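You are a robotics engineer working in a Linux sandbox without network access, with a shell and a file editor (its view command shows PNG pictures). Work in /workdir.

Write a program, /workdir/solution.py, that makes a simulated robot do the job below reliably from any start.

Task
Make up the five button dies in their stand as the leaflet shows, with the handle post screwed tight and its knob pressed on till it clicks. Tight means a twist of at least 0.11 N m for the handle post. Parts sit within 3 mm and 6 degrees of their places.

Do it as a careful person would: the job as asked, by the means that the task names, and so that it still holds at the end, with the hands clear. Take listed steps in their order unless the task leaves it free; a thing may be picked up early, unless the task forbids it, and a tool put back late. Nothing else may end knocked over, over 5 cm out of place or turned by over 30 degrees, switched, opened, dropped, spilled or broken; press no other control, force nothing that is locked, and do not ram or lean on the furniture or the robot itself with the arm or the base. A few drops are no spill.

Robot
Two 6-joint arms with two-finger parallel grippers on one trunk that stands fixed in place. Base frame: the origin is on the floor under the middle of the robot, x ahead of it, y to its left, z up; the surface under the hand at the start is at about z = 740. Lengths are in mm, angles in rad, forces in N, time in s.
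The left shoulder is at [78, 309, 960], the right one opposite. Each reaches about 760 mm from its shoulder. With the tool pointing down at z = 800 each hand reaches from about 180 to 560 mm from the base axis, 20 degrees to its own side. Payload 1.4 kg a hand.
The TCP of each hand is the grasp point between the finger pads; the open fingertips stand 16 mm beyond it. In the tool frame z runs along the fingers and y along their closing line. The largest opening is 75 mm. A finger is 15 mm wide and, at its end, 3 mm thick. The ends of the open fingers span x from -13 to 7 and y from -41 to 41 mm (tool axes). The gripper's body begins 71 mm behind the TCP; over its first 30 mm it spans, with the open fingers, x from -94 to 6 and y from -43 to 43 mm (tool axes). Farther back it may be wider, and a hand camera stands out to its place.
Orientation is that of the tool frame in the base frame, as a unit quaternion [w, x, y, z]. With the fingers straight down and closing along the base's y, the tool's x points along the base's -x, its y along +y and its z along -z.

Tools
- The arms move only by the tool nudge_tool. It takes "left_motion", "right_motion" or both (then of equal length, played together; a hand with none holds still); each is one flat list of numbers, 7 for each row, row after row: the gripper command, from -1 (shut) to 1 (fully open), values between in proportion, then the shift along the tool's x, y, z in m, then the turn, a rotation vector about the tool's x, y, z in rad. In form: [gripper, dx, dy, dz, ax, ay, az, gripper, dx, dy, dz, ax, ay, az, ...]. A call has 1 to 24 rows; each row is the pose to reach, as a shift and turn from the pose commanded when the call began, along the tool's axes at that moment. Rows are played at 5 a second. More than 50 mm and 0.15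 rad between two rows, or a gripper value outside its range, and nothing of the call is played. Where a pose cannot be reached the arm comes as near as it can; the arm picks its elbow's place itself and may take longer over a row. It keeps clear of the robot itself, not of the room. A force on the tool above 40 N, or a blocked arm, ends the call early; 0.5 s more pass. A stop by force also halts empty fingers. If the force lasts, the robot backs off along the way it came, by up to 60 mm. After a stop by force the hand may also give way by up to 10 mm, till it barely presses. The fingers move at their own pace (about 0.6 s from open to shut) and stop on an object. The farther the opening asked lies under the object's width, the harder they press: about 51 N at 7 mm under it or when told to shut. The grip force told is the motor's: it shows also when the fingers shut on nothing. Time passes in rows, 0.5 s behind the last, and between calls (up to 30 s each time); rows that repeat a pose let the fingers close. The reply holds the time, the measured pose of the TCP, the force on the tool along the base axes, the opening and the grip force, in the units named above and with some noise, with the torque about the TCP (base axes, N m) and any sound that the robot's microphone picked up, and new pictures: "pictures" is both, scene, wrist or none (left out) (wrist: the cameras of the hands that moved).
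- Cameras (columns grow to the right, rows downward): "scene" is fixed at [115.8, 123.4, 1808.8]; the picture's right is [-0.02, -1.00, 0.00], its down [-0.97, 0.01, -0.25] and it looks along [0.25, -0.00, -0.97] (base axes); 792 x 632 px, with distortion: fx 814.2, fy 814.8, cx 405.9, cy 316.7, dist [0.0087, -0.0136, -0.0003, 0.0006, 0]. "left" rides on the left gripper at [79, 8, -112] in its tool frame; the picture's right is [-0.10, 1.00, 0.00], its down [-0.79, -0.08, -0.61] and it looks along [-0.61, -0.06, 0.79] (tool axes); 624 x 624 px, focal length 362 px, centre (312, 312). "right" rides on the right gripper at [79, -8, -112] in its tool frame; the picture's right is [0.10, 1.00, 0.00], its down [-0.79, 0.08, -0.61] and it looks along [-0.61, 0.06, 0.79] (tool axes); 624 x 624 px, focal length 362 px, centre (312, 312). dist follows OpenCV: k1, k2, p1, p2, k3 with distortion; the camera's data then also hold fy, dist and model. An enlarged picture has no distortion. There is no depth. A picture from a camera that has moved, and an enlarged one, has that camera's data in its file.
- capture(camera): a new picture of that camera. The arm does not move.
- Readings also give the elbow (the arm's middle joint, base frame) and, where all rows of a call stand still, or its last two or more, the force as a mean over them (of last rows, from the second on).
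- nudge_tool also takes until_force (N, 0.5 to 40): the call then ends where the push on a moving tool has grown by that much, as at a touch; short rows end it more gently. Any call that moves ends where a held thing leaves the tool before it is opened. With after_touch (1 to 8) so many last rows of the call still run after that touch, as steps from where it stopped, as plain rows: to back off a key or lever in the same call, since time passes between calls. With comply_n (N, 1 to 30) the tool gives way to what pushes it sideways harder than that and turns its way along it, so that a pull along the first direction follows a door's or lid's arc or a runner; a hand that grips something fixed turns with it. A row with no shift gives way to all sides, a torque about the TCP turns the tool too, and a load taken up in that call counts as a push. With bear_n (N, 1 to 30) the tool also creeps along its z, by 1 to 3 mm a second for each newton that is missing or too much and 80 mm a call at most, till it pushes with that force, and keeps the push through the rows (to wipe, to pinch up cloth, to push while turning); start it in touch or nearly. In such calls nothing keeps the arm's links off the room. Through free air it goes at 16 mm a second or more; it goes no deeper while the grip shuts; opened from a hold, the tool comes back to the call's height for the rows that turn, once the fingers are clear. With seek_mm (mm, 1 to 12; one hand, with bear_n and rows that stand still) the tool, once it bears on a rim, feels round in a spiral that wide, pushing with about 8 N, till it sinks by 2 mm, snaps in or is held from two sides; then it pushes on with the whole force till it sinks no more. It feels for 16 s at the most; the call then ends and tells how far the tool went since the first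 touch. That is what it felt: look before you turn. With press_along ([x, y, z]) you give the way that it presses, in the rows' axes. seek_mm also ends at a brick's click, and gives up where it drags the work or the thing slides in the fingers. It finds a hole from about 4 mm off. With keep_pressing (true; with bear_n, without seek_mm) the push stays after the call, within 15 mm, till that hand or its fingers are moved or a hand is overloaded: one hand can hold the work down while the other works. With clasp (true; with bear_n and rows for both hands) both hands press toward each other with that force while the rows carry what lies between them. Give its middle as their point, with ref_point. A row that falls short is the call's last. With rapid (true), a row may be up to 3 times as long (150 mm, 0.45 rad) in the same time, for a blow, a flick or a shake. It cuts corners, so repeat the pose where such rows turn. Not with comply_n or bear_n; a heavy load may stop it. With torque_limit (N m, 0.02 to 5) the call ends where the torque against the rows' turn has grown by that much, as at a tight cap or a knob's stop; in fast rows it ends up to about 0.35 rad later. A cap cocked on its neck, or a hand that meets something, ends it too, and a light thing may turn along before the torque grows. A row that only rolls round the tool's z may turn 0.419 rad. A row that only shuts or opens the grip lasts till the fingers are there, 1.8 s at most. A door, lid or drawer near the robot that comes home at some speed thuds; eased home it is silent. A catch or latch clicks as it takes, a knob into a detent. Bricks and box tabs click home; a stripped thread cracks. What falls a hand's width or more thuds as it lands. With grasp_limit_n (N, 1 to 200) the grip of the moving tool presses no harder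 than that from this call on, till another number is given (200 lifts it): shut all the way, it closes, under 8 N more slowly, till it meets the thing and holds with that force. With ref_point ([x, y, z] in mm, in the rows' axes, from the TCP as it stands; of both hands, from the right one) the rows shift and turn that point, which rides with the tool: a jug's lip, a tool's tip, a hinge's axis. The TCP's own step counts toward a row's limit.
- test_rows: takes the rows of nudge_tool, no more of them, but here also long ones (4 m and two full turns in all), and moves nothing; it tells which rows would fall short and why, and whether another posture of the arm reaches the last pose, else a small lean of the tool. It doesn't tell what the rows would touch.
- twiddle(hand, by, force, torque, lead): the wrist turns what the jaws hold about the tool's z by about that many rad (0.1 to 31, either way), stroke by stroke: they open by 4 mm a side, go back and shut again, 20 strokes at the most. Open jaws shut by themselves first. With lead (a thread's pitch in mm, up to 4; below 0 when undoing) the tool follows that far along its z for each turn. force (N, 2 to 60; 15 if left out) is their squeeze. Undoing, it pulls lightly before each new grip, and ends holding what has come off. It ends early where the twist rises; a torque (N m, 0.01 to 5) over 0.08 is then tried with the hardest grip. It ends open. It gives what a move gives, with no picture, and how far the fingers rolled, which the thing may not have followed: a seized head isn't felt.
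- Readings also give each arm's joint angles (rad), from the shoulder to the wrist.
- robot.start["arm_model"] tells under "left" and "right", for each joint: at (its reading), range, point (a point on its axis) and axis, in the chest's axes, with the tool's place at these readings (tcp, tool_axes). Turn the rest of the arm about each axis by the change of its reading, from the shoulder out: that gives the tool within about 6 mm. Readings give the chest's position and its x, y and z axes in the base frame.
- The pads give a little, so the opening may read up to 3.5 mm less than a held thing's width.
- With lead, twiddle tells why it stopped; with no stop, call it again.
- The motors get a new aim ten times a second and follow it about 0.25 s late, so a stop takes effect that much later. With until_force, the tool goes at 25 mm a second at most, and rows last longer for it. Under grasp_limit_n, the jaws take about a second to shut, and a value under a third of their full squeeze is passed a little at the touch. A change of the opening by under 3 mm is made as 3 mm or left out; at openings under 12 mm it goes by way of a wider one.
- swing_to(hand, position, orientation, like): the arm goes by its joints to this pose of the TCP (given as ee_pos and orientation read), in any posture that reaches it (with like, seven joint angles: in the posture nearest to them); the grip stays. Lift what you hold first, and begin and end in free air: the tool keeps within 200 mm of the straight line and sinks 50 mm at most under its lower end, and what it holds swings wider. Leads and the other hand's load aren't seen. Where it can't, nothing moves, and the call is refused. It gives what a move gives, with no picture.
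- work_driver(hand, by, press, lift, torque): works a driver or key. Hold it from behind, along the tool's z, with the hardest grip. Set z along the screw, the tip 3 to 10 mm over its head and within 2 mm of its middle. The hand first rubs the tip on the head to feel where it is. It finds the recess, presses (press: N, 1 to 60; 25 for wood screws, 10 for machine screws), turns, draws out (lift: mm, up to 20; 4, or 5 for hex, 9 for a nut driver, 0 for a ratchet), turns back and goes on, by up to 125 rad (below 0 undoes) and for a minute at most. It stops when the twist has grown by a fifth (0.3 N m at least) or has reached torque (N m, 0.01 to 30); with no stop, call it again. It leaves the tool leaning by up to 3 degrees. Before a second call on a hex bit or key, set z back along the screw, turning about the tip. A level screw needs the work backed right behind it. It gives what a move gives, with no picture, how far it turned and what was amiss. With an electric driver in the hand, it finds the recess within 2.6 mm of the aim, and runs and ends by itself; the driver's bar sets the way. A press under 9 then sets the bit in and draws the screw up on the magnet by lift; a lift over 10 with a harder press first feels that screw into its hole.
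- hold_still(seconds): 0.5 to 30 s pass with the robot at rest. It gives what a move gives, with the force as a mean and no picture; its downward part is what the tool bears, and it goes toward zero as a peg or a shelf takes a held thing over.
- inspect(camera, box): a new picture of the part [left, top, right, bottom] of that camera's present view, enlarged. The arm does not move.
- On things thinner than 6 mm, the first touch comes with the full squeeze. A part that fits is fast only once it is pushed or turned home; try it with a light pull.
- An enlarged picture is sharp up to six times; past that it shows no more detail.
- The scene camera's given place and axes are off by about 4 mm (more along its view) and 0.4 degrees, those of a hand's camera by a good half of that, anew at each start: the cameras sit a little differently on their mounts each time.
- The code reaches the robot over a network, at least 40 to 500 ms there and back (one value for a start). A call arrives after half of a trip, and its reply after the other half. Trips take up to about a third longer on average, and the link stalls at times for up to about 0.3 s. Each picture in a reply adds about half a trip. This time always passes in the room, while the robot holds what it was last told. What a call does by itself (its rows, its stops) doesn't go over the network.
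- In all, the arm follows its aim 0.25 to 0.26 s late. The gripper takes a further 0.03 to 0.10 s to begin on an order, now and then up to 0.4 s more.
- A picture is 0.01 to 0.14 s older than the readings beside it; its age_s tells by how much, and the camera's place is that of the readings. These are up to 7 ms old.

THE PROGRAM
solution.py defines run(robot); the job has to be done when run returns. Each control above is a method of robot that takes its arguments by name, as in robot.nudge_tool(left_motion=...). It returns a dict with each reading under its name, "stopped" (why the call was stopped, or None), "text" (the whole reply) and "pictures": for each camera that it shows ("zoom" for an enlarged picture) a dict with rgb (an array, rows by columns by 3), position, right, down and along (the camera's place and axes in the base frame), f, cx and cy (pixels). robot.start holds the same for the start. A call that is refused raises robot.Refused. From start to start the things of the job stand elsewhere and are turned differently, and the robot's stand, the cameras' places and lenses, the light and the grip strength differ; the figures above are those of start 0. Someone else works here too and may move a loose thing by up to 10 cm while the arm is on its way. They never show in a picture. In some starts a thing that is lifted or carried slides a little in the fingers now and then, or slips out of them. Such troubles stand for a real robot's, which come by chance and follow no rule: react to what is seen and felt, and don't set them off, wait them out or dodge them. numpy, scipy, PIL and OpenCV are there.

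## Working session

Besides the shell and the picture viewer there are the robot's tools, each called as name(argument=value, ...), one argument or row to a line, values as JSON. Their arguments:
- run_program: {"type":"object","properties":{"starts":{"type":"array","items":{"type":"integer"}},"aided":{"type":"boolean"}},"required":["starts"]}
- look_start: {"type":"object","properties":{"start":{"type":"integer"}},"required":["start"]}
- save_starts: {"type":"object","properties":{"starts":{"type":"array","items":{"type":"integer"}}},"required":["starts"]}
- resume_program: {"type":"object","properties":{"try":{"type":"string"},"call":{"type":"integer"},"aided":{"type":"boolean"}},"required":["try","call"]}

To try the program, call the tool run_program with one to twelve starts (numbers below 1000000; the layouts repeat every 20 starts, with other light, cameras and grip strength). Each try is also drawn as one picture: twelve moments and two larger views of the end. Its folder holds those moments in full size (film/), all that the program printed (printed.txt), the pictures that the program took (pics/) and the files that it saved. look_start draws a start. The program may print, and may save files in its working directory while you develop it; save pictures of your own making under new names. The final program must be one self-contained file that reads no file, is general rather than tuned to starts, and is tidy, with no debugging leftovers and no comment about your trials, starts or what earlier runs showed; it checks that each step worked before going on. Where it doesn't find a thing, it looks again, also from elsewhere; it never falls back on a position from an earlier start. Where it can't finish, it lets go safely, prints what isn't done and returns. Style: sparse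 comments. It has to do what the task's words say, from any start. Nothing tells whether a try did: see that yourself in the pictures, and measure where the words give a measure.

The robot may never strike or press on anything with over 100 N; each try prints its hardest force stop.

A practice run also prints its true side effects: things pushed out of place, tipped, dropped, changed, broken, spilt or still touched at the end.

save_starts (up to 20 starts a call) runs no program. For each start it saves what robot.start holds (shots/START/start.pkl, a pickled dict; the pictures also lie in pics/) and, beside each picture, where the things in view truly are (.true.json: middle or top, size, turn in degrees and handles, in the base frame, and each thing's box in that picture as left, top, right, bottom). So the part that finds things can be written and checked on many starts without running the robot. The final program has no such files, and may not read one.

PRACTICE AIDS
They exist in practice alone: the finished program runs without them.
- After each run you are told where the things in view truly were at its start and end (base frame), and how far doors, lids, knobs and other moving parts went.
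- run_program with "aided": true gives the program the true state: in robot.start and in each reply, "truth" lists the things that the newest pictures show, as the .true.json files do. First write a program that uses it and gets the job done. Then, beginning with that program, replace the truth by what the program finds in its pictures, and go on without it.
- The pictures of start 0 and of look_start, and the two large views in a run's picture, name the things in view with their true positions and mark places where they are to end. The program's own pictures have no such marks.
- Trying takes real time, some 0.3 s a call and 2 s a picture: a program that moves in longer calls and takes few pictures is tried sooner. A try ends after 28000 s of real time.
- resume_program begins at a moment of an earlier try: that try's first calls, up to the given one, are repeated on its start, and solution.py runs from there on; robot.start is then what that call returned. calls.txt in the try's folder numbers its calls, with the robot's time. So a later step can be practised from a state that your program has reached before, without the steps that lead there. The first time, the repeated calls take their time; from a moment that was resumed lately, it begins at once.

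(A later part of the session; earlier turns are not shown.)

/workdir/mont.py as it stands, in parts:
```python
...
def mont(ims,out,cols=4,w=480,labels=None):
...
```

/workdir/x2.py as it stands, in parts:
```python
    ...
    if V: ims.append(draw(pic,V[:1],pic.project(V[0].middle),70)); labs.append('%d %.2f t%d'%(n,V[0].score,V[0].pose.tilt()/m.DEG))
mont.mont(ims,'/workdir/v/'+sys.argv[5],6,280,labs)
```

run_program(
  starts=[1,2,4,6,7,8,10,15],
)

```text
start 1: the program ran to its end; ended at 3400 s after 1259 calls; force stops 0; side effects: none; picture: runs/023_start1/film.png
truly, at the start (base frame, mm): die stand middle [365.0, 30.0, 759.0], turned 89.0 degrees; smallest anvil middle [270.0, 309.0, 758.0], turned -85.0 degrees; smallest brass sleeve middle [243.0, -247.0, 759.0], turned -82.0 degrees; yellow plunger middle [445.0, -370.0, 762.0], turned -82.0 degrees; small anvil middle [335.0, -235.0, 758.0], turned -82.0 degrees; small brass sleeve middle [356.0, 390.0, 759.0], turned -85.0 degrees; green plunger middle [441.0, 471.0, 762.0], turned -85.0 degrees; medium anvil middle [362.0, 316.0, 758.0], turned -85.0 degrees; medium brass sleeve middle [426.0, -223.0, 759.0], turned -82.0 degrees; red plunger middle [350.0, 464.0, 762.0], turned -85.0 degrees; large anvil middle [354.0, -382.0, 758.0], turned -82.0 degrees; large brass sleeve middle [264.0, 383.0, 759.0], turned -85.0 degrees; blue plunger middle [344.0, -308.0, 762.0], turned -82.0 degrees; largest anvil middle [447.0, 397.0, 758.0], turned -85.0 degrees; largest brass sleeve middle [253.0, -320.0, 759.0], turned -82.0 degrees; black plunger middle [453.0, 324.0, 762.0], turned -85.0 degrees
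truly, at the end (base frame, mm): die stand middle [365.0, 29.0, 759.0], turned 89.0 degrees; smallest brass sleeve middle [415.0, -9.0, 793.0], turned -157.0 degrees; yellow plunger middle [415.0, -9.0, 813.0], turned -7.0 degrees; small brass sleeve middle [417.0, 66.0, 793.0], turned -101.0 degrees; green plunger middle [417.0, 66.0, 813.0], turned -176.0 degrees; medium brass sleeve middle [346.0, 91.0, 793.0], turned -103.0 degrees; red plunger middle [347.0, 91.0, 813.0], turned 169.0 degrees; large anvil middle [301.0, 31.0, 780.0], turned -164.0 degrees; large brass sleeve middle [301.0, 31.0, 793.0], turned -161.0 degrees; blue plunger middle [379.0, -380.0, 762.0], turned 85.0 degrees; largest brass sleeve middle [344.0, -31.0, 793.0], turned 68.0 degrees; black plunger middle [344.0, -31.0, 813.0], turned -46.0 degrees; handle post middle [365.0, 29.0, 814.0], turned 176.0 degrees; handle knob middle [365.0, 29.0, 867.0], turned 38.0 degrees; cream die tray middle [356.0, 390.0, 746.0], turned -85.0 degrees; grey die tray middle [344.0, -308.0, 746.0], turned -82.0 degrees
36 the post slipped out of the fingers
218 the black anvil slipped out of the fingers
300 the blue anvil slipped out of the fingers
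629 the red sleeve slipped out of the fingers
643 the red sleeve is not where it was
736 the black plunger slipped out of the fingers
796 the blue plunger slipped out of the fingers
1173 FAILED blue plunger not found: blue plunger

start 2: the program ran to its end; ended at 2197 s after 869 calls; force stops 0; side effects: none; picture: runs/023_start2/film.png
truly, at the start (base frame, mm): die stand middle [341.0, 228.0, 759.0], turned 166.0 degrees; smallest anvil middle [258.0, 417.0, 758.0], turned -87.0 degrees; smallest brass sleeve middle [255.0, -78.0, 759.0], turned -94.0 degrees; yellow plunger middle [429.0, -238.0, 762.0], turned -94.0 degrees; small anvil middle [346.0, -84.0, 758.0], turned -94.0 degrees; small brass sleeve middle [347.0, 496.0, 759.0], turned -87.0 degrees; green plunger middle [435.0, 574.0, 762.0], turned -87.0 degrees; medium anvil middle [350.0, 422.0, 758.0], turned -87.0 degrees; medium brass sleeve middle [438.0, -90.0, 759.0], turned -94.0 degrees; red plunger middle [343.0, 570.0, 762.0], turned -87.0 degrees; large anvil middle [337.0, -232.0, 758.0], turned -94.0 degrees; large brass sleeve middle [255.0, 491.0, 759.0], turned -87.0 degrees; blue plunger middle [342.0, -158.0, 762.0], turned -94.0 degrees; largest anvil middle [438.0, 500.0, 758.0], turned -87.0 degrees; largest brass sleeve middle [250.0, -152.0, 759.0], turned -94.0 degrees; black plunger middle [442.0, 426.0, 762.0], turned -87.0 degrees
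truly, at the end (base frame, mm): die stand middle [341.0, 228.0, 759.0], turned 166.0 degrees; smallest brass sleeve middle [390.0, 269.0, 793.0], turned -3.0 degrees; yellow plunger middle [389.0, 269.0, 813.0], turned 12.0 degrees; small brass sleeve middle [318.0, 287.0, 793.0], turned -151.0 degrees; green plunger middle [318.0, 287.0, 813.0], turned -103.0 degrees; medium brass sleeve middle [277.0, 224.0, 793.0], turned -122.0 degrees; red plunger middle [276.0, 224.0, 813.0], turned -132.0 degrees; large brass sleeve middle [325.0, 166.0, 793.0], turned 15.0 degrees; blue plunger middle [325.0, 166.0, 813.0], turned -49.0 degrees; largest brass sleeve middle [395.0, 193.0, 793.0], turned -61.0 degrees; black plunger middle [395.0, 193.0, 813.0], turned -117.0 degrees; handle post middle [341.0, 228.0, 814.0], turned -18.0 degrees; handle knob middle [341.0, 228.0, 867.0], turned -19.0 degrees; cream die tray middle [347.0, 499.0, 746.0], turned -87.0 degrees; grey die tray middle [342.0, -158.0, 746.0], turned -94.0 degrees
210 the red anvil slipped out of the fingers
299 the black sleeve slipped out of the fingers
316 the black sleeve is not where it was
434 the black sleeve does not go in
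475 the blue sleeve slipped out of the fingers
536 the red sleeve slipped out of the fingers
644 the green sleeve slipped out of the fingers

start 4: the program ran to its end; ended at 13307 s after 4695 calls; force stops 0; side effects: none; picture: runs/023_start4/film.png
truly, at the start (base frame, mm): die stand middle [373.0, 104.0, 759.0], turned 91.0 degrees; smallest anvil middle [291.0, 323.0, 758.0], turned -87.0 degrees; smallest brass sleeve middle [316.0, -145.0, 759.0], turned -97.0 degrees; small anvil middle [407.0, -157.0, 758.0], turned -97.0 degrees; small brass sleeve middle [380.0, 402.0, 759.0], turned -87.0 degrees; green plunger middle [468.0, 480.0, 762.0], turned -87.0 degrees; medium anvil middle [383.0, 328.0, 758.0], turned -87.0 degrees; medium brass sleeve middle [499.0, -169.0, 759.0], turned -97.0 degrees; red plunger middle [376.0, 476.0, 762.0], turned -87.0 degrees; large anvil middle [388.0, -303.0, 758.0], turned -97.0 degrees; large brass sleeve middle [288.0, 397.0, 759.0], turned -87.0 degrees; blue plunger middle [398.0, -230.0, 762.0], turned -97.0 degrees; largest anvil middle [472.0, 406.0, 758.0], turned -87.0 degrees; largest brass sleeve middle [306.0, -218.0, 759.0], turned -97.0 degrees; black plunger middle [475.0, 332.0, 762.0], turned -87.0 degrees; handle post middle [489.0, -242.0, 794.0], turned -97.0 degrees
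truly, at the end (base frame, mm): die stand middle [373.0, 104.0, 759.0], turned 91.0 degrees; smallest anvil middle [425.0, 68.0, 780.0], turned -87.0 degrees; smallest brass sleeve middle [424.0, 68.0, 793.0], turned -46.0 degrees; yellow plunger middle [368.0, -107.0, 762.0], turned 173.0 degrees; small anvil middle [552.0, -74.0, 756.0], turned 140.0 degrees; small brass sleeve middle [378.0, 407.0, 759.0], turned -88.0 degrees; green plunger middle [467.0, 485.0, 762.0], turned -88.0 degrees; medium anvil middle [351.0, 165.0, 780.0], turned -27.0 degrees; medium brass sleeve middle [628.0, -97.0, 759.0], turned -61.0 degrees; red plunger middle [376.0, 481.0, 762.0], turned -88.0 degrees; large brass sleeve middle [308.0, 103.0, 793.0], turned 28.0 degrees; blue plunger middle [309.0, 102.0, 813.0], turned -41.0 degrees; largest brass sleeve middle [353.0, 44.0, 793.0], turned -30.0 degrees; black plunger middle [353.0, 44.0, 813.0], turned -165.0 degrees; handle post middle [373.0, 104.0, 814.0], turned -8.0 degrees; handle knob middle [373.0, 104.0, 867.0], turned 15.0 degrees
177 the blue anvil slipped out of the fingers
324 the green anvil is not where it was
361 the green anvil is not where it was
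446 the green anvil is not where it was
455 the green anvil is not where it was
567 the fingers missed the green anvil
709 the green anvil is not where it was
896 the green anvil is not where it was
1070 the green anvil is not where it was
1241 no hand can take the green anvil
1367 no hand can take the green anvil
1395 no hand can take the green anvil
1423 no hand can take the green anvil
1469 no hand can take the green anvil
1741 no hand can take the green anvil
1772 no hand can take the green anvil
1803 no hand can take the green anvil
1857 no hand can take the green anvil
2136 no hand can take the green anvil
2136 FAILED green anvil the green anvil could not be fitted
2509 no hand can take the black sleeve
2578 the blue sleeve slipped out of the fingers
2655 the fingers missed the blue sleeve
2704 the fingers missed the blue sleeve
2843 the fingers missed the red sleeve
2869 the fingers missed the red sleeve
2908 the fingers missed the red sleeve
3075 the fingers missed the red sleeve
3092 the fingers missed the red sleeve
3112 the fingers missed the red sleeve
3132 the fingers missed the red sleeve
3533 FAILED red sleeve not found: red sleeve
3543 the fingers missed the yellow sleeve
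3546 the yellow sleeve is not where it was
3869 the yellow plunger is not where it was
3909 the yellow plunger slipped out of the fingers
3963 the yellow plunger is not where it was
4013 the yellow plunger is not where it was
4252 the fingers missed the yellow plunger
4453 the yellow plunger is not where it was
4638 no room to grasp the yellow plunger
4641 the yellow plunger is not where it was
4666 no room to grasp the yellow plunger
4666 FAILED yellow plunger the yellow plunger could not be fitted

start 6: the program ran to its end; ended at 5049 s after 1774 calls; force stops 1, the hardest at 40 N; side effects: none; picture: runs/023_start6/film.png
truly, at the start (base frame, mm): die stand middle [425.0, 116.0, 759.0], turned -155.0 degrees; smallest anvil middle [290.0, 368.0, 758.0], turned -97.0 degrees; smallest brass sleeve middle [286.0, -127.0, 759.0], turned -80.0 degrees; yellow plunger middle [493.0, -241.0, 762.0], turned -80.0 degrees; small anvil middle [377.0, -111.0, 758.0], turned -80.0 degrees; small brass sleeve middle [391.0, 429.0, 759.0], turned -97.0 degrees; green plunger middle [491.0, 491.0, 762.0], turned -97.0 degrees; medium anvil middle [381.0, 356.0, 758.0], turned -97.0 degrees; medium brass sleeve middle [467.0, -95.0, 759.0], turned -80.0 degrees; red plunger middle [400.0, 503.0, 762.0], turned -97.0 degrees; large anvil middle [403.0, -257.0, 758.0], turned -80.0 degrees; large brass sleeve middle [299.0, 441.0, 759.0], turned -97.0 degrees; blue plunger middle [390.0, -184.0, 762.0], turned -80.0 degrees; largest anvil middle [482.0, 417.0, 758.0], turned -97.0 degrees; largest brass sleeve middle [299.0, -200.0, 759.0], turned -80.0 degrees; black plunger middle [472.0, 344.0, 762.0], turned -97.0 degrees
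truly, at the end (base frame, mm): die stand middle [425.0, 116.0, 759.0], turned -155.0 degrees; smallest brass sleeve middle [437.0, 178.0, 793.0], turned -50.0 degrees; yellow plunger middle [437.0, 178.0, 813.0], turned 25.0 degrees; small brass sleeve middle [368.0, 146.0, 793.0], turned -149.0 degrees; green plunger middle [368.0, 146.0, 813.0], turned -142.0 degrees; medium brass sleeve middle [379.0, 72.0, 793.0], turned -65.0 degrees; red plunger middle [379.0, 72.0, 813.0], turned -170.0 degrees; large anvil middle [453.0, 58.0, 780.0], turned 121.0 degrees; large brass sleeve middle [452.0, 58.0, 793.0], turned 168.0 degrees; blue plunger middle [424.0, -135.0, 762.0], turned -77.0 degrees; largest brass sleeve middle [488.0, 124.0, 793.0], turned -171.0 degrees; black plunger middle [488.0, 124.0, 813.0], turned -127.0 degrees; handle post middle [425.0, 116.0, 814.0], turned -135.0 degrees; handle knob middle [425.0, 116.0, 867.0], turned 173.0 degrees; cream die tray middle [394.0, 430.0, 746.0], turned -97.0 degrees; grey die tray middle [389.0, -184.0, 746.0], turned -80.0 degrees
37 the post slipped out of the fingers
197 the black anvil slipped out of the fingers
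326 the blue anvil slipped out of the fingers
377 the blue anvil is not where it was
409 the stand is not where it was
412 the stand is not where it was
412 no room to put the blue anvil
412 no room to put the blue anvil
416 the stand is not where it was
420 the stand is not where it was
424 the stand is not where it was
428 the stand is not where it was
432 the stand is not where it was
436 the stand is not where it was
440 the stand is not where it was
440 no room to put the blue anvil
444 the stand is not where it was
581 the black sleeve slipped out of the fingers
752 the fingers missed the black sleeve
772 the fingers missed the black sleeve
792 the fingers missed the black sleeve
812 the fingers missed the black sleeve
838 the fingers missed the black sleeve
855 the fingers missed the black sleeve
898 the fingers missed the black sleeve
921 the fingers missed the black sleeve
950 the fingers missed the black sleeve
967 the fingers missed the black sleeve
999 the fingers missed the black sleeve
1027 the fingers missed the black sleeve
1140 the green sleeve slipped out of the fingers
1245 the blue plunger slipped out of the fingers
1636 FAILED blue plunger not found: blue plunger
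1731 the knob slipped out of the fingers

start 7: the program ran to its end; ended at 3849 s after 1447 calls; force stops 0; side effects: none; picture: runs/023_start7/film.png
truly, at the start (base frame, mm): die stand middle [439.0, 61.0, 759.0], turned -22.0 degrees; smallest anvil middle [298.0, 348.0, 758.0], turned -93.0 degrees; smallest brass sleeve middle [318.0, -141.0, 759.0], turned -90.0 degrees; yellow plunger middle [502.0, -289.0, 762.0], turned -90.0 degrees; small anvil middle [410.0, -141.0, 758.0], turned -90.0 degrees; small brass sleeve middle [394.0, 418.0, 759.0], turned -93.0 degrees; green plunger middle [490.0, 487.0, 762.0], turned -93.0 degrees; medium anvil middle [390.0, 344.0, 758.0], turned -93.0 degrees; medium brass sleeve middle [502.0, -141.0, 759.0], turned -90.0 degrees; red plunger middle [398.0, 491.0, 762.0], turned -93.0 degrees; large anvil middle [410.0, -289.0, 758.0], turned -90.0 degrees; large brass sleeve middle [302.0, 422.0, 759.0], turned -93.0 degrees; blue plunger middle [410.0, -215.0, 762.0], turned -90.0 degrees; largest anvil middle [486.0, 413.0, 758.0], turned -93.0 degrees; largest brass sleeve middle [318.0, -215.0, 759.0], turned -90.0 degrees; black plunger middle [482.0, 339.0, 762.0], turned -93.0 degrees
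truly, at the end (base frame, mm): die stand middle [439.0, 61.0, 759.0], turned -22.0 degrees; smallest anvil middle [385.0, 27.0, 780.0], turned 111.0 degrees; smallest brass sleeve middle [385.0, 27.0, 793.0], turned 3.0 degrees; yellow plunger middle [385.0, 26.0, 812.0], turned -75.0 degrees; small brass sleeve middle [454.0, -2.0, 793.0], turned -167.0 degrees; green plunger middle [454.0, -2.0, 813.0], turned -167.0 degrees; medium brass sleeve middle [502.0, 56.0, 793.0], turned -114.0 degrees; red plunger middle [502.0, 56.0, 813.0], turned -153.0 degrees; large anvil middle [462.0, 120.0, 780.0], turned 76.0 degrees; large brass sleeve middle [462.0, 120.0, 793.0], turned -108.0 degrees; blue plunger middle [376.0, -148.0, 762.0], turned -42.0 degrees; largest brass sleeve middle [389.0, 102.0, 793.0], turned -90.0 degrees; black plunger middle [388.0, 102.0, 813.0], turned -138.0 degrees; handle post middle [439.0, 61.0, 814.0], turned 42.0 degrees; handle knob middle [439.0, 61.0, 867.0], turned -94.0 degrees; cream die tray middle [394.0, 418.0, 746.0], turned -93.0 degrees
120 the post slipped out of the fingers
336 the red anvil is not where it was
354 the red anvil slipped out of the fingers
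442 the yellow anvil slipped out of the fingers
651 the red sleeve slipped out of the fingers
672 the stand is not where it was
677 the stand is not where it was
681 the stand is not where it was
684 the stand is not where it was
688 the stand is not where it was
691 the stand is not where it was
696 the stand is not where it was
700 the stand is not where it was
705 the stand is not where it was
705 no room to put the red sleeve
708 the stand is not where it was
711 the stand is not where it was
715 the stand is not where it was
749 the red sleeve is not where it was
772 the red sleeve is not where it was
792 the red sleeve is not where it was
882 the yellow sleeve slipped out of the fingers
1019 the blue plunger slipped out of the fingers
1363 FAILED blue plunger not found: blue plunger

start 8: the program ran to its end; ended at 5154 s after 1634 calls; force stops 0; side effects: die post is still touched; picture: runs/023_start8/film.png
truly, at the start (base frame, mm): die stand middle [348.0, 165.0, 759.0], turned -15.0 degrees; smallest anvil middle [296.0, 424.0, 758.0], turned -89.0 degrees; smallest brass sleeve middle [303.0, -83.0, 759.0], turned -84.0 degrees; yellow plunger middle [502.0, -211.0, 762.0], turned -84.0 degrees; small anvil middle [395.0, -73.0, 758.0], turned -84.0 degrees; small brass sleeve middle [387.0, 499.0, 759.0], turned -89.0 degrees; green plunger middle [478.0, 574.0, 762.0], turned -89.0 degrees; medium anvil middle [388.0, 425.0, 758.0], turned -89.0 degrees; medium brass sleeve middle [486.0, -64.0, 759.0], turned -84.0 degrees; red plunger middle [386.0, 573.0, 762.0], turned -89.0 degrees; large anvil middle [410.0, -220.0, 758.0], turned -84.0 degrees; large brass sleeve middle [295.0, 498.0, 759.0], turned -89.0 degrees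; blue plunger middle [402.0, -147.0, 762.0], turned -84.0 degrees; largest anvil middle [479.0, 500.0, 758.0], turned -89.0 degrees; largest brass sleeve middle [311.0, -156.0, 759.0], turned -84.0 degrees; black plunger middle [480.0, 426.0, 762.0], turned -89.0 degrees
truly, at the end (base frame, mm): die stand middle [348.0, 165.0, 759.0], turned -15.0 degrees; yellow plunger middle [299.0, 525.0, 762.0], turned -66.0 degrees; small brass sleeve middle [370.0, 105.0, 793.0], turned -55.0 degrees; green plunger middle [370.0, 104.0, 813.0], turned -150.0 degrees; medium brass sleeve middle [411.0, 168.0, 793.0], turned -68.0 degrees; red plunger middle [411.0, 167.0, 813.0], turned -149.0 degrees; large brass sleeve middle [364.0, 226.0, 793.0], turned -174.0 degrees; largest brass sleeve middle [293.0, 199.0, 793.0], turned 91.0 degrees; black plunger middle [293.0, 199.0, 813.0], turned -120.0 degrees; handle knob middle [319.0, -230.0, 759.0], turned -84.0 degrees; cream die tray middle [387.0, 499.0, 746.0], turned -89.0 degrees; grey die tray middle [402.0, -147.0, 746.0], turned -84.0 degrees
48 the post slipped out of the fingers
472 FAILED post not found: post
548 the red anvil slipped out of the fingers
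603 the red anvil slipped out of the fingers
690 the black sleeve slipped out of the fingers
755 the fingers missed the black sleeve
814 the fingers missed the black sleeve
895 the blue sleeve slipped out of the fingers
912 no hand can take the blue sleeve
933 the fingers met something at the blue sleeve
940 the fingers missed the blue sleeve
1036 the green sleeve slipped out of the fingers
1197 the yellow plunger slipped out of the fingers
1255 the yellow plunger slipped out of the fingers
1631 FAILED yellow plunger not found: yellow plunger

start 10: the program ran to its end; ended at 5472 s after 1836 calls; force stops 0; side effects: none; picture: runs/023_start10/film.png
truly, at the start (base frame, mm): die stand middle [429.0, 112.0, 759.0], turned 80.0 degrees; smallest anvil middle [316.0, 382.0, 758.0], turned -91.0 degrees; smallest brass sleeve middle [290.0, -104.0, 759.0], turned -82.0 degrees; yellow plunger middle [492.0, -225.0, 762.0], turned -82.0 degrees; small anvil middle [381.0, -91.0, 758.0], turned -82.0 degrees; small brass sleeve middle [410.0, 454.0, 759.0], turned -91.0 degrees; green plunger middle [503.0, 525.0, 762.0], turned -91.0 degrees; medium anvil middle [408.0, 380.0, 758.0], turned -91.0 degrees; medium brass sleeve middle [472.0, -79.0, 759.0], turned -82.0 degrees; red plunger middle [411.0, 528.0, 762.0], turned -91.0 degrees; large anvil middle [401.0, -238.0, 758.0], turned -82.0 degrees; large brass sleeve middle [318.0, 456.0, 759.0], turned -91.0 degrees; blue plunger middle [391.0, -165.0, 762.0], turned -82.0 degrees; largest anvil middle [501.0, 451.0, 758.0], turned -91.0 degrees; largest brass sleeve middle [300.0, -177.0, 759.0], turned -82.0 degrees; black plunger middle [500.0, 377.0, 762.0], turned -91.0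 degrees
truly, at the end (base frame, mm): die stand middle [429.0, 112.0, 759.0], turned 80.0 degrees; smallest anvil middle [370.0, 384.0, 754.0], turned 17.0 degrees; smallest brass sleeve middle [290.0, -104.0, 759.0], turned -82.0 degrees; yellow plunger middle [492.0, -225.0, 762.0], turned -82.0 degrees; small anvil middle [465.0, 70.0, 792.0], turned -27.0 degrees; small brass sleeve middle [408.0, 452.0, 759.0], turned -91.0 degrees; green plunger middle [501.0, 524.0, 762.0], turned -91.0 degrees; medium anvil middle [420.0, 175.0, 780.0], turned -62.0 degrees; medium brass sleeve middle [419.0, 174.0, 793.0], turned 74.0 degrees; red plunger middle [345.0, 453.0, 762.0], turned 109.0 degrees; large brass sleeve middle [366.0, 122.0, 793.0], turned -136.0 degrees; blue plunger middle [367.0, 123.0, 813.0], turned -22.0 degrees; largest brass sleeve middle [399.0, 55.0, 793.0], turned -97.0 degrees; black plunger middle [400.0, 54.0, 813.0], turned -80.0 degrees; handle post middle [429.0, 112.0, 814.0], turned -74.0 degrees; handle knob middle [429.0, 112.0, 867.0], turned -21.0 degrees
38 the post slipped out of the fingers
93 the stand is not where it was
96 the stand is not where it was
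99 the stand is not where it was
102 the stand is not where it was
106 the stand is not where it was
109 the stand is not where it was
113 the stand is not where it was
117 the stand is not where it was
122 the stand is not where it was
125 the stand is not where it was
128 the stand is not where it was
332 the green anvil slipped out of the fingers
387 the green anvil is not where it was
794 FAILED green anvil not found: green anvil
809 the yellow anvil slipped out of the fingers
824 the yellow anvil is not where it was
945 the yellow anvil is not where it was
960 the yellow anvil is not where it was
975 the yellow anvil is not where it was
991 the yellow anvil is not where it was
1031 no hand can take the yellow anvil
1051 no hand can take the yellow anvil
1068 no hand can take the yellow anvil
1088 no hand can take the yellow anvil
1108 no hand can take the yellow anvil
1125 no hand can take the yellow anvil
1145 no hand can take the yellow anvil
1165 no hand can take the yellow anvil
1165 FAILED yellow anvil the yellow anvil could not be fitted
1239 the red sleeve slipped out of the fingers
1303 the black plunger slipped out of the fingers
1401 the red plunger slipped out of the fingers
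1786 FAILED red plunger not found: red plunger

start 15: the program ran to its end; ended at 3382 s after 1199 calls; force stops 0; side effects: none; picture: runs/023_start15/film.png
truly, at the start (base frame, mm): die stand middle [283.0, 197.0, 759.0], turned 68.0 degrees; smallest anvil middle [211.0, 449.0, 758.0], turned -81.0 degrees; smallest brass sleeve middle [217.0, -59.0, 759.0], turned -92.0 degrees; yellow plunger middle [395.0, -214.0, 762.0], turned -92.0 degrees; small anvil middle [309.0, -63.0, 758.0], turned -92.0 degrees; small brass sleeve middle [290.0, 537.0, 759.0], turned -81.0 degrees; green plunger middle [369.0, 625.0, 762.0], turned -81.0 degrees; medium anvil middle [302.0, 464.0, 758.0], turned -81.0 degrees; medium brass sleeve middle [400.0, -66.0, 759.0], turned -92.0 degrees; red plunger middle [278.0, 610.0, 762.0], turned -81.0 degrees; large anvil middle [303.0, -211.0, 758.0], turned -92.0 degrees; large brass sleeve middle [199.0, 522.0, 759.0], turned -81.0 degrees; blue plunger middle [306.0, -137.0, 762.0], turned -92.0 degrees; largest anvil middle [381.0, 552.0, 758.0], turned -81.0 degrees; largest brass sleeve middle [214.0, -133.0, 759.0], turned -92.0 degrees; black plunger middle [392.0, 479.0, 762.0], turned -81.0 degrees
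truly, at the end (base frame, mm): die stand middle [283.0, 197.0, 759.0], turned 68.0 degrees; smallest brass sleeve middle [317.0, 142.0, 793.0], turned 49.0 degrees; yellow plunger middle [318.0, 142.0, 813.0], turned -61.0 degrees; small brass sleeve middle [344.0, 212.0, 793.0], turned -122.0 degrees; green plunger middle [344.0, 212.0, 813.0], turned -141.0 degrees; medium brass sleeve middle [286.0, 260.0, 793.0], turned -2.0 degrees; red plunger middle [286.0, 260.0, 813.0], turned 160.0 degrees; large brass sleeve middle [223.0, 220.0, 793.0], turned -51.0 degrees; blue plunger middle [223.0, 220.0, 813.0], turned 117.0 degrees; largest anvil middle [241.0, 148.0, 780.0], turned 146.0 degrees; largest brass sleeve middle [241.0, 147.0, 793.0], turned -107.0 degrees; black plunger middle [321.0, 505.0, 762.0], turned 172.0 degrees; handle post middle [283.0, 197.0, 814.0], turned -17.0 degrees; handle knob middle [283.0, 197.0, 867.0], turned -47.0 degrees; cream die tray middle [290.0, 537.0, 746.0], turned -81.0 degrees; grey die tray middle [306.0, -137.0, 746.0], turned -92.0 degrees
189 the blue anvil slipped out of the fingers
234 no room to grasp the blue anvil
272 the stand is not where it was
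275 the stand is not where it was
278 the stand is not where it was
281 the stand is not where it was
284 the stand is not where it was
287 the stand is not where it was
290 the stand is not where it was
294 the blue anvil slipped out of the fingers
395 no room to put the blue anvil
431 the red anvil slipped out of the fingers
613 the green sleeve slipped out of the fingers
658 the yellow sleeve slipped out of the fingers
737 the black plunger slipped out of the fingers
1054 FAILED black plunger not found: black plunger
1091 the red plunger slipped out of the fingers
```

```bash
cd /workdir && for s in 1 2 6 7; do echo "#### $s"; grep "DROP\|TRACED\|righting\|PRINT\|FLIP\|SLIP\|SLID\|set down" runs/023_start$s/notes.txt | grep -v "slipped out\|SLIP" | awk '{k=$0; sub(/^ *[0-9]+ /,"",k); if(k!=p) print; p=k}' | cut -c1-150 | grep -v "set down" | head -48; done
```

```text
#### 1
   0 DROPS [0, np.int64(1), np.int64(2), np.int64(8), np.int64(11), np.int64(12)] {np.int64(2)}
  31 DROP post moving [ 448.15 -181.98  798.95]
  46 TRACED post [ 511.66 -257.88  754.27] 90.37 True
  47 righting post right 16.50 pitch -85.00 width 26.00 lean 5.00 [ 395. -140.  740.] [  0.  15.  45.  90. 330. 345.]
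  73 TRACED post [ 432.83 -105.08  752.87] 91.57 True
  74 righting post right 4.10 pitch -45.00 width 26.00 lean -40.00 [ 320. -110.  740.] [285. 300. 315. 330.]
 101 TRACED post [ 322.   -112.05  740.08] 0.36 False
 213 DROP black anvil moving [412.52  53.04 880.61]
 259 TRACED black anvil [424.17  81.55 776.04] 2.64 True
 295 DROP blue anvil tipped [ 328.47 -173.14  810.32]
 310 TRACED blue anvil [ 333.3  -184.54  767.45] 102.12 True
 311 righting blue anvil right 3.00 pitch 50.00 width 33.00 lean 50.00 [ 380. -380.  744.] [45. 60.]
 311 FLIP blue anvil
 375 TRACED blue anvil [ 381.3  -379.49  771.65] 179.68 True
 376 righting blue anvil right 18.70 pitch -130.00 width 33.00 lean -35.00 [ 335. -380.  744.] [285.]
 424 TRACED blue anvil [ 337.93 -394.5   760.72] 89.00 True
 425 righting blue anvil right 5.50 pitch -45.00 width 33.00 lean -40.00 [ 335. -380.  744.] [255. 270. 285. 300.]
 488 TRACED blue anvil [ 331.29 -377.59  744.21] 8.40 True
 624 DROP red sleeve moving [434.23 -58.81 815.79]
 639 TRACED red sleeve [ 452.56 -107.14  739.82] 18.00 True
 643 PRINT the red sleeve is not where it was
 653 TRACED red sleeve [452.59 -99.06 741.58] 24.01 True
 731 DROP black plunger tipped [429.74 241.18 795.79]
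 761 TRACED black plunger [432.65 249.47 746.64] 20.95 True
 791 DROP blue plunger tipped [ 295.41 -158.12  805.97]
 807 TRACED blue plunger [ 322.19 -101.92  757.23] 80.34 True
 808 righting blue plunger right 15.50 pitch 180.00 width 37.00 lean 5.00 [ 380. -125.  740.] [  0.  15. 285. 300. 315. 330. 345.]
 835 TRACED blue plunger [ 371.98 -104.81  755.52] 81.08 True
 836 righting blue plunger right 2.50 pitch -40.00 width 39.00 lean -40.00 [ 380. -380.  744.] [ 75.  90. 105. 240. 255. 270. 285.]
1173 PRINT FAILED blue plunger not found: blue plunger
#### 2
   0 DROPS [np.int64(3), np.int64(6), np.int64(7), np.int64(8), np.int64(9)] {np.int64(8), np.int64(3)}
 205 DROP red anvil tipped [332.57 354.68 778.3 ]
 232 TRACED red anvil [338.89 348.39 739.34] 0.04 False
 294 DROP black sleeve moving [397.79 149.83 818.7 ]
 312 TRACED black sleeve [400.28  87.26 752.6 ] 51.11 True
 316 PRINT the black sleeve is not where it was
 355 TRACED black sleeve [400.99 104.09 744.35] 22.38 True
 434 PRINT the black sleeve does not go in
 470 DROP blue sleeve tipped [238.   442.75 798.84]
 488 TRACED blue sleeve [244.08 446.5  745.37] 14.06 True
 531 DROP red sleeve tipped [367.51 -26.63 783.57]
 550 TRACED red sleeve [379.92 -15.94 756.95] 89.96 True
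 551 righting red sleeve right 3.40 pitch -45.00 width 36.40 lean -35.00 [ 365. -230.  744.] [255. 270. 285.]
 551 FLIP red sleeve
 587 TRACED red sleeve [ 366.96 -231.65  743.47] 0.18 False
 639 DROP green sleeve moving [334.1  310.11 817.77]
 654 TRACED green sleeve [347.39 352.67 741.15] 5.74 False
#### 6
   0 DROPS [0, np.int64(1), np.int64(2), np.int64(6), np.int64(9), np.int64(12), 16] {np.int64(9)}
  32 DROP post moving [340.61   1.29 796.67]
  51 TRACED post [375.9  -28.96 754.3 ] 92.91 True
  52 righting post left 3.60 pitch -45.00 width 26.00 lean -40.00 [320. 505. 744.] [105. 270. 285. 300. 315.]
  79 TRACED post [321.55 500.93 743.29] 0.41 False
 192 DROP black anvil tipped [476.45 200.87 799.26]
 208 TRACED black anvil [571.5  264.1  758.31] 90.12 True
 209 righting black anvil left 15.10 pitch 180.00 width 28.00 lean -10.00 [275.  10. 740.] [ 0. 15.]
 246 TRACED black anvil [303.52  -3.14 758.02] 91.19 True
 247 righting black anvil left 3.80 pitch -50.00 width 38.00 lean -40.00 [290. 160. 740.] [60. 75. 90.]
 290 TRACED black anvil [287.59 153.71 737.66] 12.24 True
 321 DROP blue anvil tipped [439.9  -46.1  799.67]
 337 TRACED blue anvil [466.26 -31.21 758.33] 86.89 True
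 338 righting blue anvil right 16.10 pitch 180.00 width 28.00 lean 20.00 [365. -20. 740.] [ 60.  75.  90. 105. 120.]
 369 TRACED blue anvil [368.75 -37.99 751.6 ] 84.05 True
 370 righting blue anvil left 5.00 pitch -45.00 width 33.00 lean -40.00 [290. 160. 740.] [60. 75. 90.]
 377 PRINT the blue anvil is not where it was
 397 TRACED blue anvil [368.3  -37.84 751.36] 83.66 True
 398 righting blue anvil right 6.20 pitch -45.00 width 33.00 lean -40.00 [ 395. -260.  744.] [255. 270. 285. 300.]
 409 PRINT the stand is not where it was
 412 PRINT no room to put the blue anvil
 416 PRINT the stand is not where it was
 440 PRINT no room to put the blue anvil
 444 PRINT the stand is not where it was
 485 TRACED blue anvil [ 450.95 -214.1   742.55] 2.35 False
 576 DROP black sleeve moving [272.85  -3.08 801.39]
 744 TRACED black sleeve [170.   434.58 759.51] 82.22 True
 745 righting black sleeve left 3.70 pitch 50.00 width 46.40 lean 50.00 [380. 355. 744.] [30. 45. 60. 75.]
 752 PRINT the fingers missed the black sleeve
 764 TRACED black sleeve [169.98 426.61 762.91] 83.16 True
 765 righting black sleeve left 5.30 pitch 50.00 width 46.40 lean 50.00 [380. 355. 744.] [30. 45. 60. 75.]
 772 PRINT the fingers missed the black sleeve
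 784 TRACED black sleeve [169.18 428.04 762.15] 81.56 True
 785 righting black sleeve left 8.10 pitch 50.00 width 46.40 lean 50.00 [380. 355. 744.] [30. 45. 60. 75.]
 792 PRINT the fingers missed the black sleeve
 804 TRACED black sleeve [169.99 399.94 763.14] 83.21 True
 805 righting black sleeve left 10.10 pitch 50.00 width 46.40 lean 50.00 [380. 355. 744.] [30. 45. 60. 75.]
 812 PRINT the fingers missed the black sleeve
 830 TRACED black sleeve [168.48 436.82 762.31] 79.40 True
 831 righting black sleeve left 12.30 pitch 55.00 width 46.40 lean 50.00 [380. 355. 744.] [ 30.  45.  60.  75. 300.]
 838 PRINT the fingers missed the black sleeve
 847 TRACED black sleeve [169.83 486.46 761.16] 82.84 True
 848 righting black sleeve left 2.50 pitch 50.00 width 46.40 lean 50.00 [380. 355. 744.] [30. 45. 60. 75.]
 855 PRINT the fingers missed the black sleeve
 877 TRACED black sleeve [166.34 319.52 762.57] 73.30 True
 890 TRACED black sleeve [169.94 509.58 758.63] 81.05 True
 891 righting black sleeve left 5.00 pitch 50.00 width 46.40 lean 50.00 [380. 355. 744.] [30. 45. 60. 75.]
 898 PRINT the fingers missed the black sleeve
#### 7
   0 DROPS [0, np.int64(3), np.int64(5), np.int64(8), np.int64(10), np.int64(12)] {np.int64(8)}
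 115 DROP post tipped [ 472.96 -144.18  800.41]
 130 TRACED post [ 461.05 -142.69  758.14] 81.37 True
 131 righting post left 3.00 pitch -45.00 width 26.00 lean -40.00 [350. 175. 740.] [ 45.  60.  75.  90. 240.]
 161 TRACED post [350.  177.9 740.8] 0.42 False
 336 PRINT the red anvil is not where it was
 349 DROP red anvil tipped [450.19 312.53 777.13]
 386 TRACED red anvil [458.21 316.69 743.68] 13.60 True
 437 DROP yellow anvil tipped [314.58 295.16 797.65]
 516 TRACED yellow anvil [277.44 202.64 748.85] 87.11 True
 517 righting yellow anvil left 8.70 pitch 60.00 width 19.00 lean 50.00 [380. 370. 744.] [45. 60. 75. 90.]
 567 TRACED yellow anvil [379.   365.47 746.43] 3.97 False
 646 DROP red sleeve tipped [392.44 -87.07 804.82]
 661 TRACED red sleeve [378.72 -70.84 759.43] 87.34 True
 662 righting red sleeve right 3.00 pitch -45.00 width 36.40 lean -40.00 [335. -50. 740.] [120.]
 662 FLIP red sleeve
 672 PRINT the stand is not where it was
 705 PRINT no room to put the red sleeve
 708 PRINT the stand is not where it was
 745 TRACED red sleeve [ 376.43 -249.02  741.41] 21.15 True
 749 PRINT the red sleeve is not where it was
 768 TRACED red sleeve [ 375.23 -243.32  743.67] 16.36 True
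 772 PRINT the red sleeve is not where it was
 788 TRACED red sleeve [ 376.54 -242.32  749.28] 29.50 True
 792 PRINT the red sleeve is not where it was
 808 TRACED red sleeve [ 366.1  -246.89  743.77] 8.40 True
 877 DROP yellow sleeve tipped [360.11 -86.01 790.5 ]
 908 TRACED yellow sleeve [ 334.56 -264.42  755.11] 89.60 True
 909 righting yellow sleeve right 16.30 pitch 180.00 width 30.00 lean 5.00 [ 395. -155.  744.] [ 45.  60.  75.  90. 105. 120.]
 935 TRACED yellow sleeve [ 404.11 -170.08  756.26] 88.96 True
 936 righting yellow sleeve right 3.70 pitch -45.00 width 27.40 lean -40.00 [ 350. -230.  744.] [ 75.  90. 105. 120. 300.]
 963 TRACED yellow sleeve [ 350.58 -230.79  739.21] 1.88 False
1014 DROP blue plunger tipped [ 376.55 -152.35  785.66]
1363 PRINT FAILED blue plunger not found: blue plunger
```

```bash
cd /workdir && for s in 4 8 10 15; do echo "#### $s"; grep "DROP\|TRACED\|righting\|PRINT\|FLIP\|SLIP\|SLID" runs/023_start$s/notes.txt | grep -v "slipped out\|SLIP" | awk '{k=$0; sub(/^ *[0-9]+ /,"",k); if(k!=p) print; p=k}' | cut -c1-110 | head -32; done; head -12 runs/023_start4/notes.txt | cut -c1-160
```

```text
#### 4
   0 DROPS [np.int64(2), np.int64(4), np.int64(7), np.int64(14), np.int64(15)] {np.int64(2), np.int64(4)}
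 172 DROP blue anvil tipped [320.4    6.91 791.2 ]
 198 TRACED blue anvil [313.48 -75.77 755.28] 91.58 True
 199 righting blue anvil right 15.00 pitch -85.00 width 33.00 lean 5.00 [320. -50. 740.] [45. 60.]
 199 FLIP blue anvil
 230 TRACED blue anvil [321.62 -46.45 748.82] 82.26 True
 231 righting blue anvil left 5.10 pitch -45.00 width 33.00 lean -40.00 [305. 475. 744.] [ 90. 105.]
 272 TRACED blue anvil [302.57 477.32 743.15] 2.24 False
 324 PRINT the green anvil is not where it was
 567 PRINT the fingers missed the green anvil
 709 PRINT the green anvil is not where it was
1241 PRINT no hand can take the green anvil
1366 TRACED green anvil [ 599.35 -136.41  752.25] 84.98 True
1367 FLIP green anvil
1367 PRINT no hand can take the green anvil
1394 TRACED green anvil [ 598.64 -139.28  754.28] 85.92 True
1395 PRINT no hand can take the green anvil
1422 TRACED green anvil [ 599.23 -140.44  754.3 ] 85.11 True
1423 PRINT no hand can take the green anvil
1468 TRACED green anvil [ 598.26 -140.02  754.36] 85.88 True
1469 PRINT no hand can take the green anvil
1740 TRACED green anvil [ 599.56 -140.68  754.45] 85.22 True
1741 PRINT no hand can take the green anvil
1771 TRACED green anvil [ 599.   -140.73  754.37] 84.80 True
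1772 PRINT no hand can take the green anvil
1802 TRACED green anvil [ 599.16 -140.38  754.21] 85.36 True
1803 PRINT no hand can take the green anvil
1856 TRACED green anvil [ 597.55 -140.83  755.  ] 85.94 True
1857 PRINT no hand can take the green anvil
2135 TRACED green anvil [ 599.54 -140.99  754.41] 85.93 True
2136 PRINT no hand can take the green anvil
2136 PRINT FAILED green anvil the green anvil could not be fitted
#### 8
   0 DROPS [0, np.int64(3), np.int64(6), np.int64(7), np.int64(9), np.int64(15)] {np.int64(6), np.int64(7)}
  43 DROP post moving [286.09  36.43 795.46]
 472 PRINT FAILED post not found: post
 543 DROP red anvil moving [432.01 273.23 797.52]
 593 TRACED red anvil [424.92 324.29 743.05] 8.14 True
 623 TRACED red anvil [424.34 203.08 764.94] 0.48 True
 685 DROP black sleeve tipped [312.36  19.8  810.38]
 743 TRACED black sleeve [315.82   9.29 746.21] 21.14 True
 755 PRINT the fingers missed the black sleeve
 806 TRACED black sleeve [310.43   7.66 743.1 ] 18.43 True
 814 PRINT the fingers missed the black sleeve
 852 TRACED black sleeve [307.89  13.04 745.26] 17.42 True
 911 TRACED blue sleeve [183.85 467.45 760.72] 71.04 True
 912 PRINT no hand can take the blue sleeve
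 924 TRACED blue sleeve [173.24 440.8  755.57] 79.70 True
 925 righting blue sleeve left 16.70 pitch -135.00 width 41.40 lean -40.00 [320. 415. 744.] [ 90. 105. 285. 31
 925 FLIP blue sleeve
 933 PRINT the fingers met something at the blue sleeve
 933 righting blue sleeve left 5.10 pitch 55.00 width 41.40 lean 50.00 [365. 430. 744.] [ 0. 15. 45. 60.]
 940 PRINT the fingers missed the blue sleeve
 962 TRACED blue sleeve [316.54 476.26 747.62] 19.80 True
1031 DROP green sleeve tipped [402.55 421.1  774.  ]
1049 TRACED green sleeve [403.18 426.98 748.43] 12.93 True
1192 DROP yellow plunger tipped [ 467.06 -170.32  792.22]
1207 TRACED yellow plunger [450.76 -42.47 757.72] 90.45 True
1208 righting yellow plunger right 2.40 pitch -45.00 width 25.00 lean -40.00 [320. -95. 744.] [315. 330.]
1244 TRACED yellow plunger [333.29 -72.6  753.76] 61.57 True
1266 TRACED yellow plunger [342.07 -82.33 756.52] 82.71 True
1267 righting yellow plunger left 4.30 pitch -40.00 width 25.00 lean -40.00 [305. 520. 744.] [285. 300. 315. 3
1631 PRINT FAILED yellow plunger not found: yellow plunger
#### 10
   0 DROPS [0, np.int64(4), np.int64(5), np.int64(10), np.int64(11), np.int64(13)] {np.int64(11)}
  33 DROP post moving [364.66 -10.99 797.21]
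  48 TRACED post [365.04 -38.44 769.21] 99.88 True
  49 righting post right 16.00 pitch -85.00 width 26.00 lean 5.00 [275. -20. 740.] [75.]
  82 TRACED post [289.84  29.04 752.04] 82.81 True
  83 righting post right 2.30 pitch -40.00 width 26.00 lean -40.00 [275.  25. 740.] [315. 330.]
  93 PRINT the stand is not where it was
 152 TRACED post [319.08  43.06 741.22] 0.32 False
 162 SLID 0.10 0.70 [ -3.09   0.18 -25.52   0.01   0.04  -0.  ]
 327 DROP green anvil moving [487.68 110.77 805.75]
 379 TRACED green anvil [466.41  76.94 819.48] 162.44 True
 380 righting green anvil right 17.80 pitch -115.00 width 23.00 lean -25.00 [ 425. -245.  744.] [60.]
 387 PRINT the green anvil is not where it was
 794 PRINT FAILED green anvil not found: green anvil
 804 DROP yellow anvil tipped [417.93 259.99 797.08]
 819 TRACED yellow anvil [414.4  320.58 768.76] 158.07 True
 820 righting yellow anvil left 27.40 pitch -135.00 width 19.00 lean -35.00 [350. 265. 740.] [30. 45. 60. 75.]
 824 PRINT the yellow anvil is not where it was
 835 TRACED yellow anvil [412.61 322.61 769.63] 148.75 True
 836 righting yellow anvil left 27.90 pitch 140.00 width 19.00 lean 40.00 [380. 385. 744.] [105.]
 865 TRACED yellow anvil [377.   380.25 751.01] 89.34 True
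 866 righting yellow anvil left 27.50 pitch 180.00 width 28.00 lean 20.00 [380. 385. 744.] [ 60.  75.  90. 105
 913 TRACED yellow anvil [393.16 376.61 754.11] 93.75 True
 914 righting yellow anvil left 12.20 pitch -50.00 width 19.00 lean -40.00 [365. 505. 744.] [105. 120. 135.]
 940 TRACED yellow anvil [361.75 508.06 773.01] 162.97 True
 941 righting yellow anvil left 33.40 pitch -145.00 width 19.00 lean -40.00 [320. 520. 744.] [105.]
 945 PRINT the yellow anvil is not where it was
 956 TRACED yellow anvil [361.25 508.3  772.99] 163.13 True
 957 righting yellow anvil left 36.40 pitch -145.00 width 19.00 lean -40.00 [380. 385. 744.] [285. 300.]
 960 PRINT the yellow anvil is not where it was
 970 TRACED yellow anvil [361.69 508.38 772.89] 163.83 True
 971 righting yellow anvil left 37.50 pitch -145.00 width 19.00 lean -40.00 [290. 100. 740.] [270.]
#### 15
   0 DROPS [np.int64(2), np.int64(9), np.int64(10), np.int64(11), np.int64(13)] {np.int64(9), np.int64(2), np.
 159 SLID 0.34 0.74 [-0.13 -0.97 -2.73 -0.04  0.   -0.  ]
 184 DROP blue anvil tipped [317.69 -78.73 793.39]
 200 TRACED blue anvil [325.75 -93.01 761.29] 90.62 True
 201 righting blue anvil right 5.40 pitch 50.00 width 33.00 lean 50.00 [ 335. -200.  744.] [45. 60. 75. 90.]
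 201 FLIP blue anvil
 230 TRACED blue anvil [ 335.89 -197.34  774.75] 164.29 True
 231 righting blue anvil right 21.30 pitch 125.00 width 33.00 lean 32.00 [ 290. -215.  744.] [285. 300.]
 234 PRINT no room to grasp the blue anvil
 234 righting blue anvil right 22.60 pitch 145.00 width 33.00 lean 45.00 [ 410. -140.  744.] [300.]
 261 TRACED blue anvil [ 402.61 -108.99  756.58] 74.22 True
 272 PRINT the stand is not where it was
 284 SLID 0.20 0.46 [ 0.56  0.33 -0.84 -0.05  0.09  0.  ]
 284 PRINT the stand is not where it was
 310 TRACED blue anvil [344.64  73.54 766.63] 171.56 True
 311 righting blue anvil left 26.50 pitch -140.00 width 33.00 lean -40.00 [335. 370. 740.] [315.]
 353 TRACED blue anvil [350.35 344.49 750.61] 75.28 True
 354 righting blue anvil left 2.90 pitch -40.00 width 33.00 lean -40.00 [335. 370. 740.] [315.]
 388 TRACED blue anvil [343.45 372.28 741.24] 18.57 True
 395 PRINT no room to put the blue anvil
 450 TRACED red anvil [306.99 458.99 741.96] 18.10 True
 592 SLID 0.51 0.81 [ 0.48  0.39 -1.57  0.01 -0.01 -0.  ]
 608 DROP green sleeve tipped [335.29 444.88 783.  ]
 623 TRACED green sleeve [336.98 452.19 746.34] 19.15 True
 653 DROP yellow sleeve moving [276.86  19.4  798.13]
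 672 TRACED yellow sleeve [248.57 -68.21 757.62] 88.47 True
 673 righting yellow sleeve right 4.60 pitch 60.00 width 27.40 lean 50.00 [ 335. -200.  744.] [45. 60. 75.]
 700 TRACED yellow sleeve [ 337.28 -200.72  744.47] 0.69 False
 732 DROP black plunger tipped [315.34 260.04 809.72]
 747 TRACED black plunger [456.04 428.25 757.35] 81.39 True
 748 righting black plunger left 4.50 pitch 60.00 width 44.00 lean 50.00 [320. 505. 744.] [ 60.  75.  90. 105.
 748 FLIP black plunger
   0 DROPS [np.int64(2), np.int64(4), np.int64(7), np.int64(14), np.int64(15)] {np.int64(2), np.int64(4)}
   0 look scene stand:82 leaflet:56 tray:92 tray:87/0.6
   0 look fingers fingers:94 [-0.8 -1.   1.6] [-0.   0.1 -0. ]
   0 look fingers fingers:93 [-4.7 -0.9  2.8] [ 0.1  0.  -0. ]
   2 went left 10 lag [ 1.09 -1.97 -3.35] off [-1.09  1.98  0.85]
   4 went right 18 lag [-0.18 -1.52 -3.14] off [0.19 1.52 0.66]
   5 look right tray:84/0.5 +s2:76 +post:77 +p4:70 +p1:64 +a3:37 +a1:44 [-4.8  2.9  5.3] [ 1.8  0.3 -2.2]
   7 went right 15 lag [ 0.43 -1.6  -2.43] off [-0.2   1.6  -0.12]
   8 look right stand:74/0.5 tray:83 post:74 a1:48 a3:48 s2:74 p1:76 p4:72 +knob:88 +s4:77 +s0:75 [-0.9 -0.7  1.8] [ 0.1  0.1 -0.3]
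  10 went right 22 lag [-0.13  0.45 -2.61] off [ 0.38 -0.4  -0.09]
  13 went left 29 lag [-0.34 -0.94 -2.65] off [0.35 0.93 0.16]
  14 look left stand:80 a1:62/0.5 s0:79/0.4 s4:75 p1:81/0.5 [0.1 7.1 2. ] [ 0.4  0.2 -2. ]
```

```bash
cd /workdir && cat > near.py <<'E'
"""montage of the overlays nearest to given calls: near.py out cols width run:n ..."""
import sys,glob,mont
fs=[];labs=[]
for a in sys.argv[4:]:
    r,n=a.split(':'); tag='hunt' if n.endswith('h') else '[lr]*'; n=int(n.rstrip('h'))
    f=min(glob.glob('/workdir/runs/%s/o*_%s.jpg'%(r.replace('_','_start'),tag)),key=lambda f:abs(int(f.split('/o')[-1][:4])-n)); fs.append(f); labs.append(r+' '+f.split('/')[-1][:-4])
mont.mont(fs,'/workdir/v/'+sys.argv[1],int(sys.argv[2]),int(sys.argv[3]),labs)
E
python3 near.py a.jpg 3 600 023_6:409 023_7:672 023_10:93 023_6:744h 023_8:53 023_10:400
```

```text
(no output)
```

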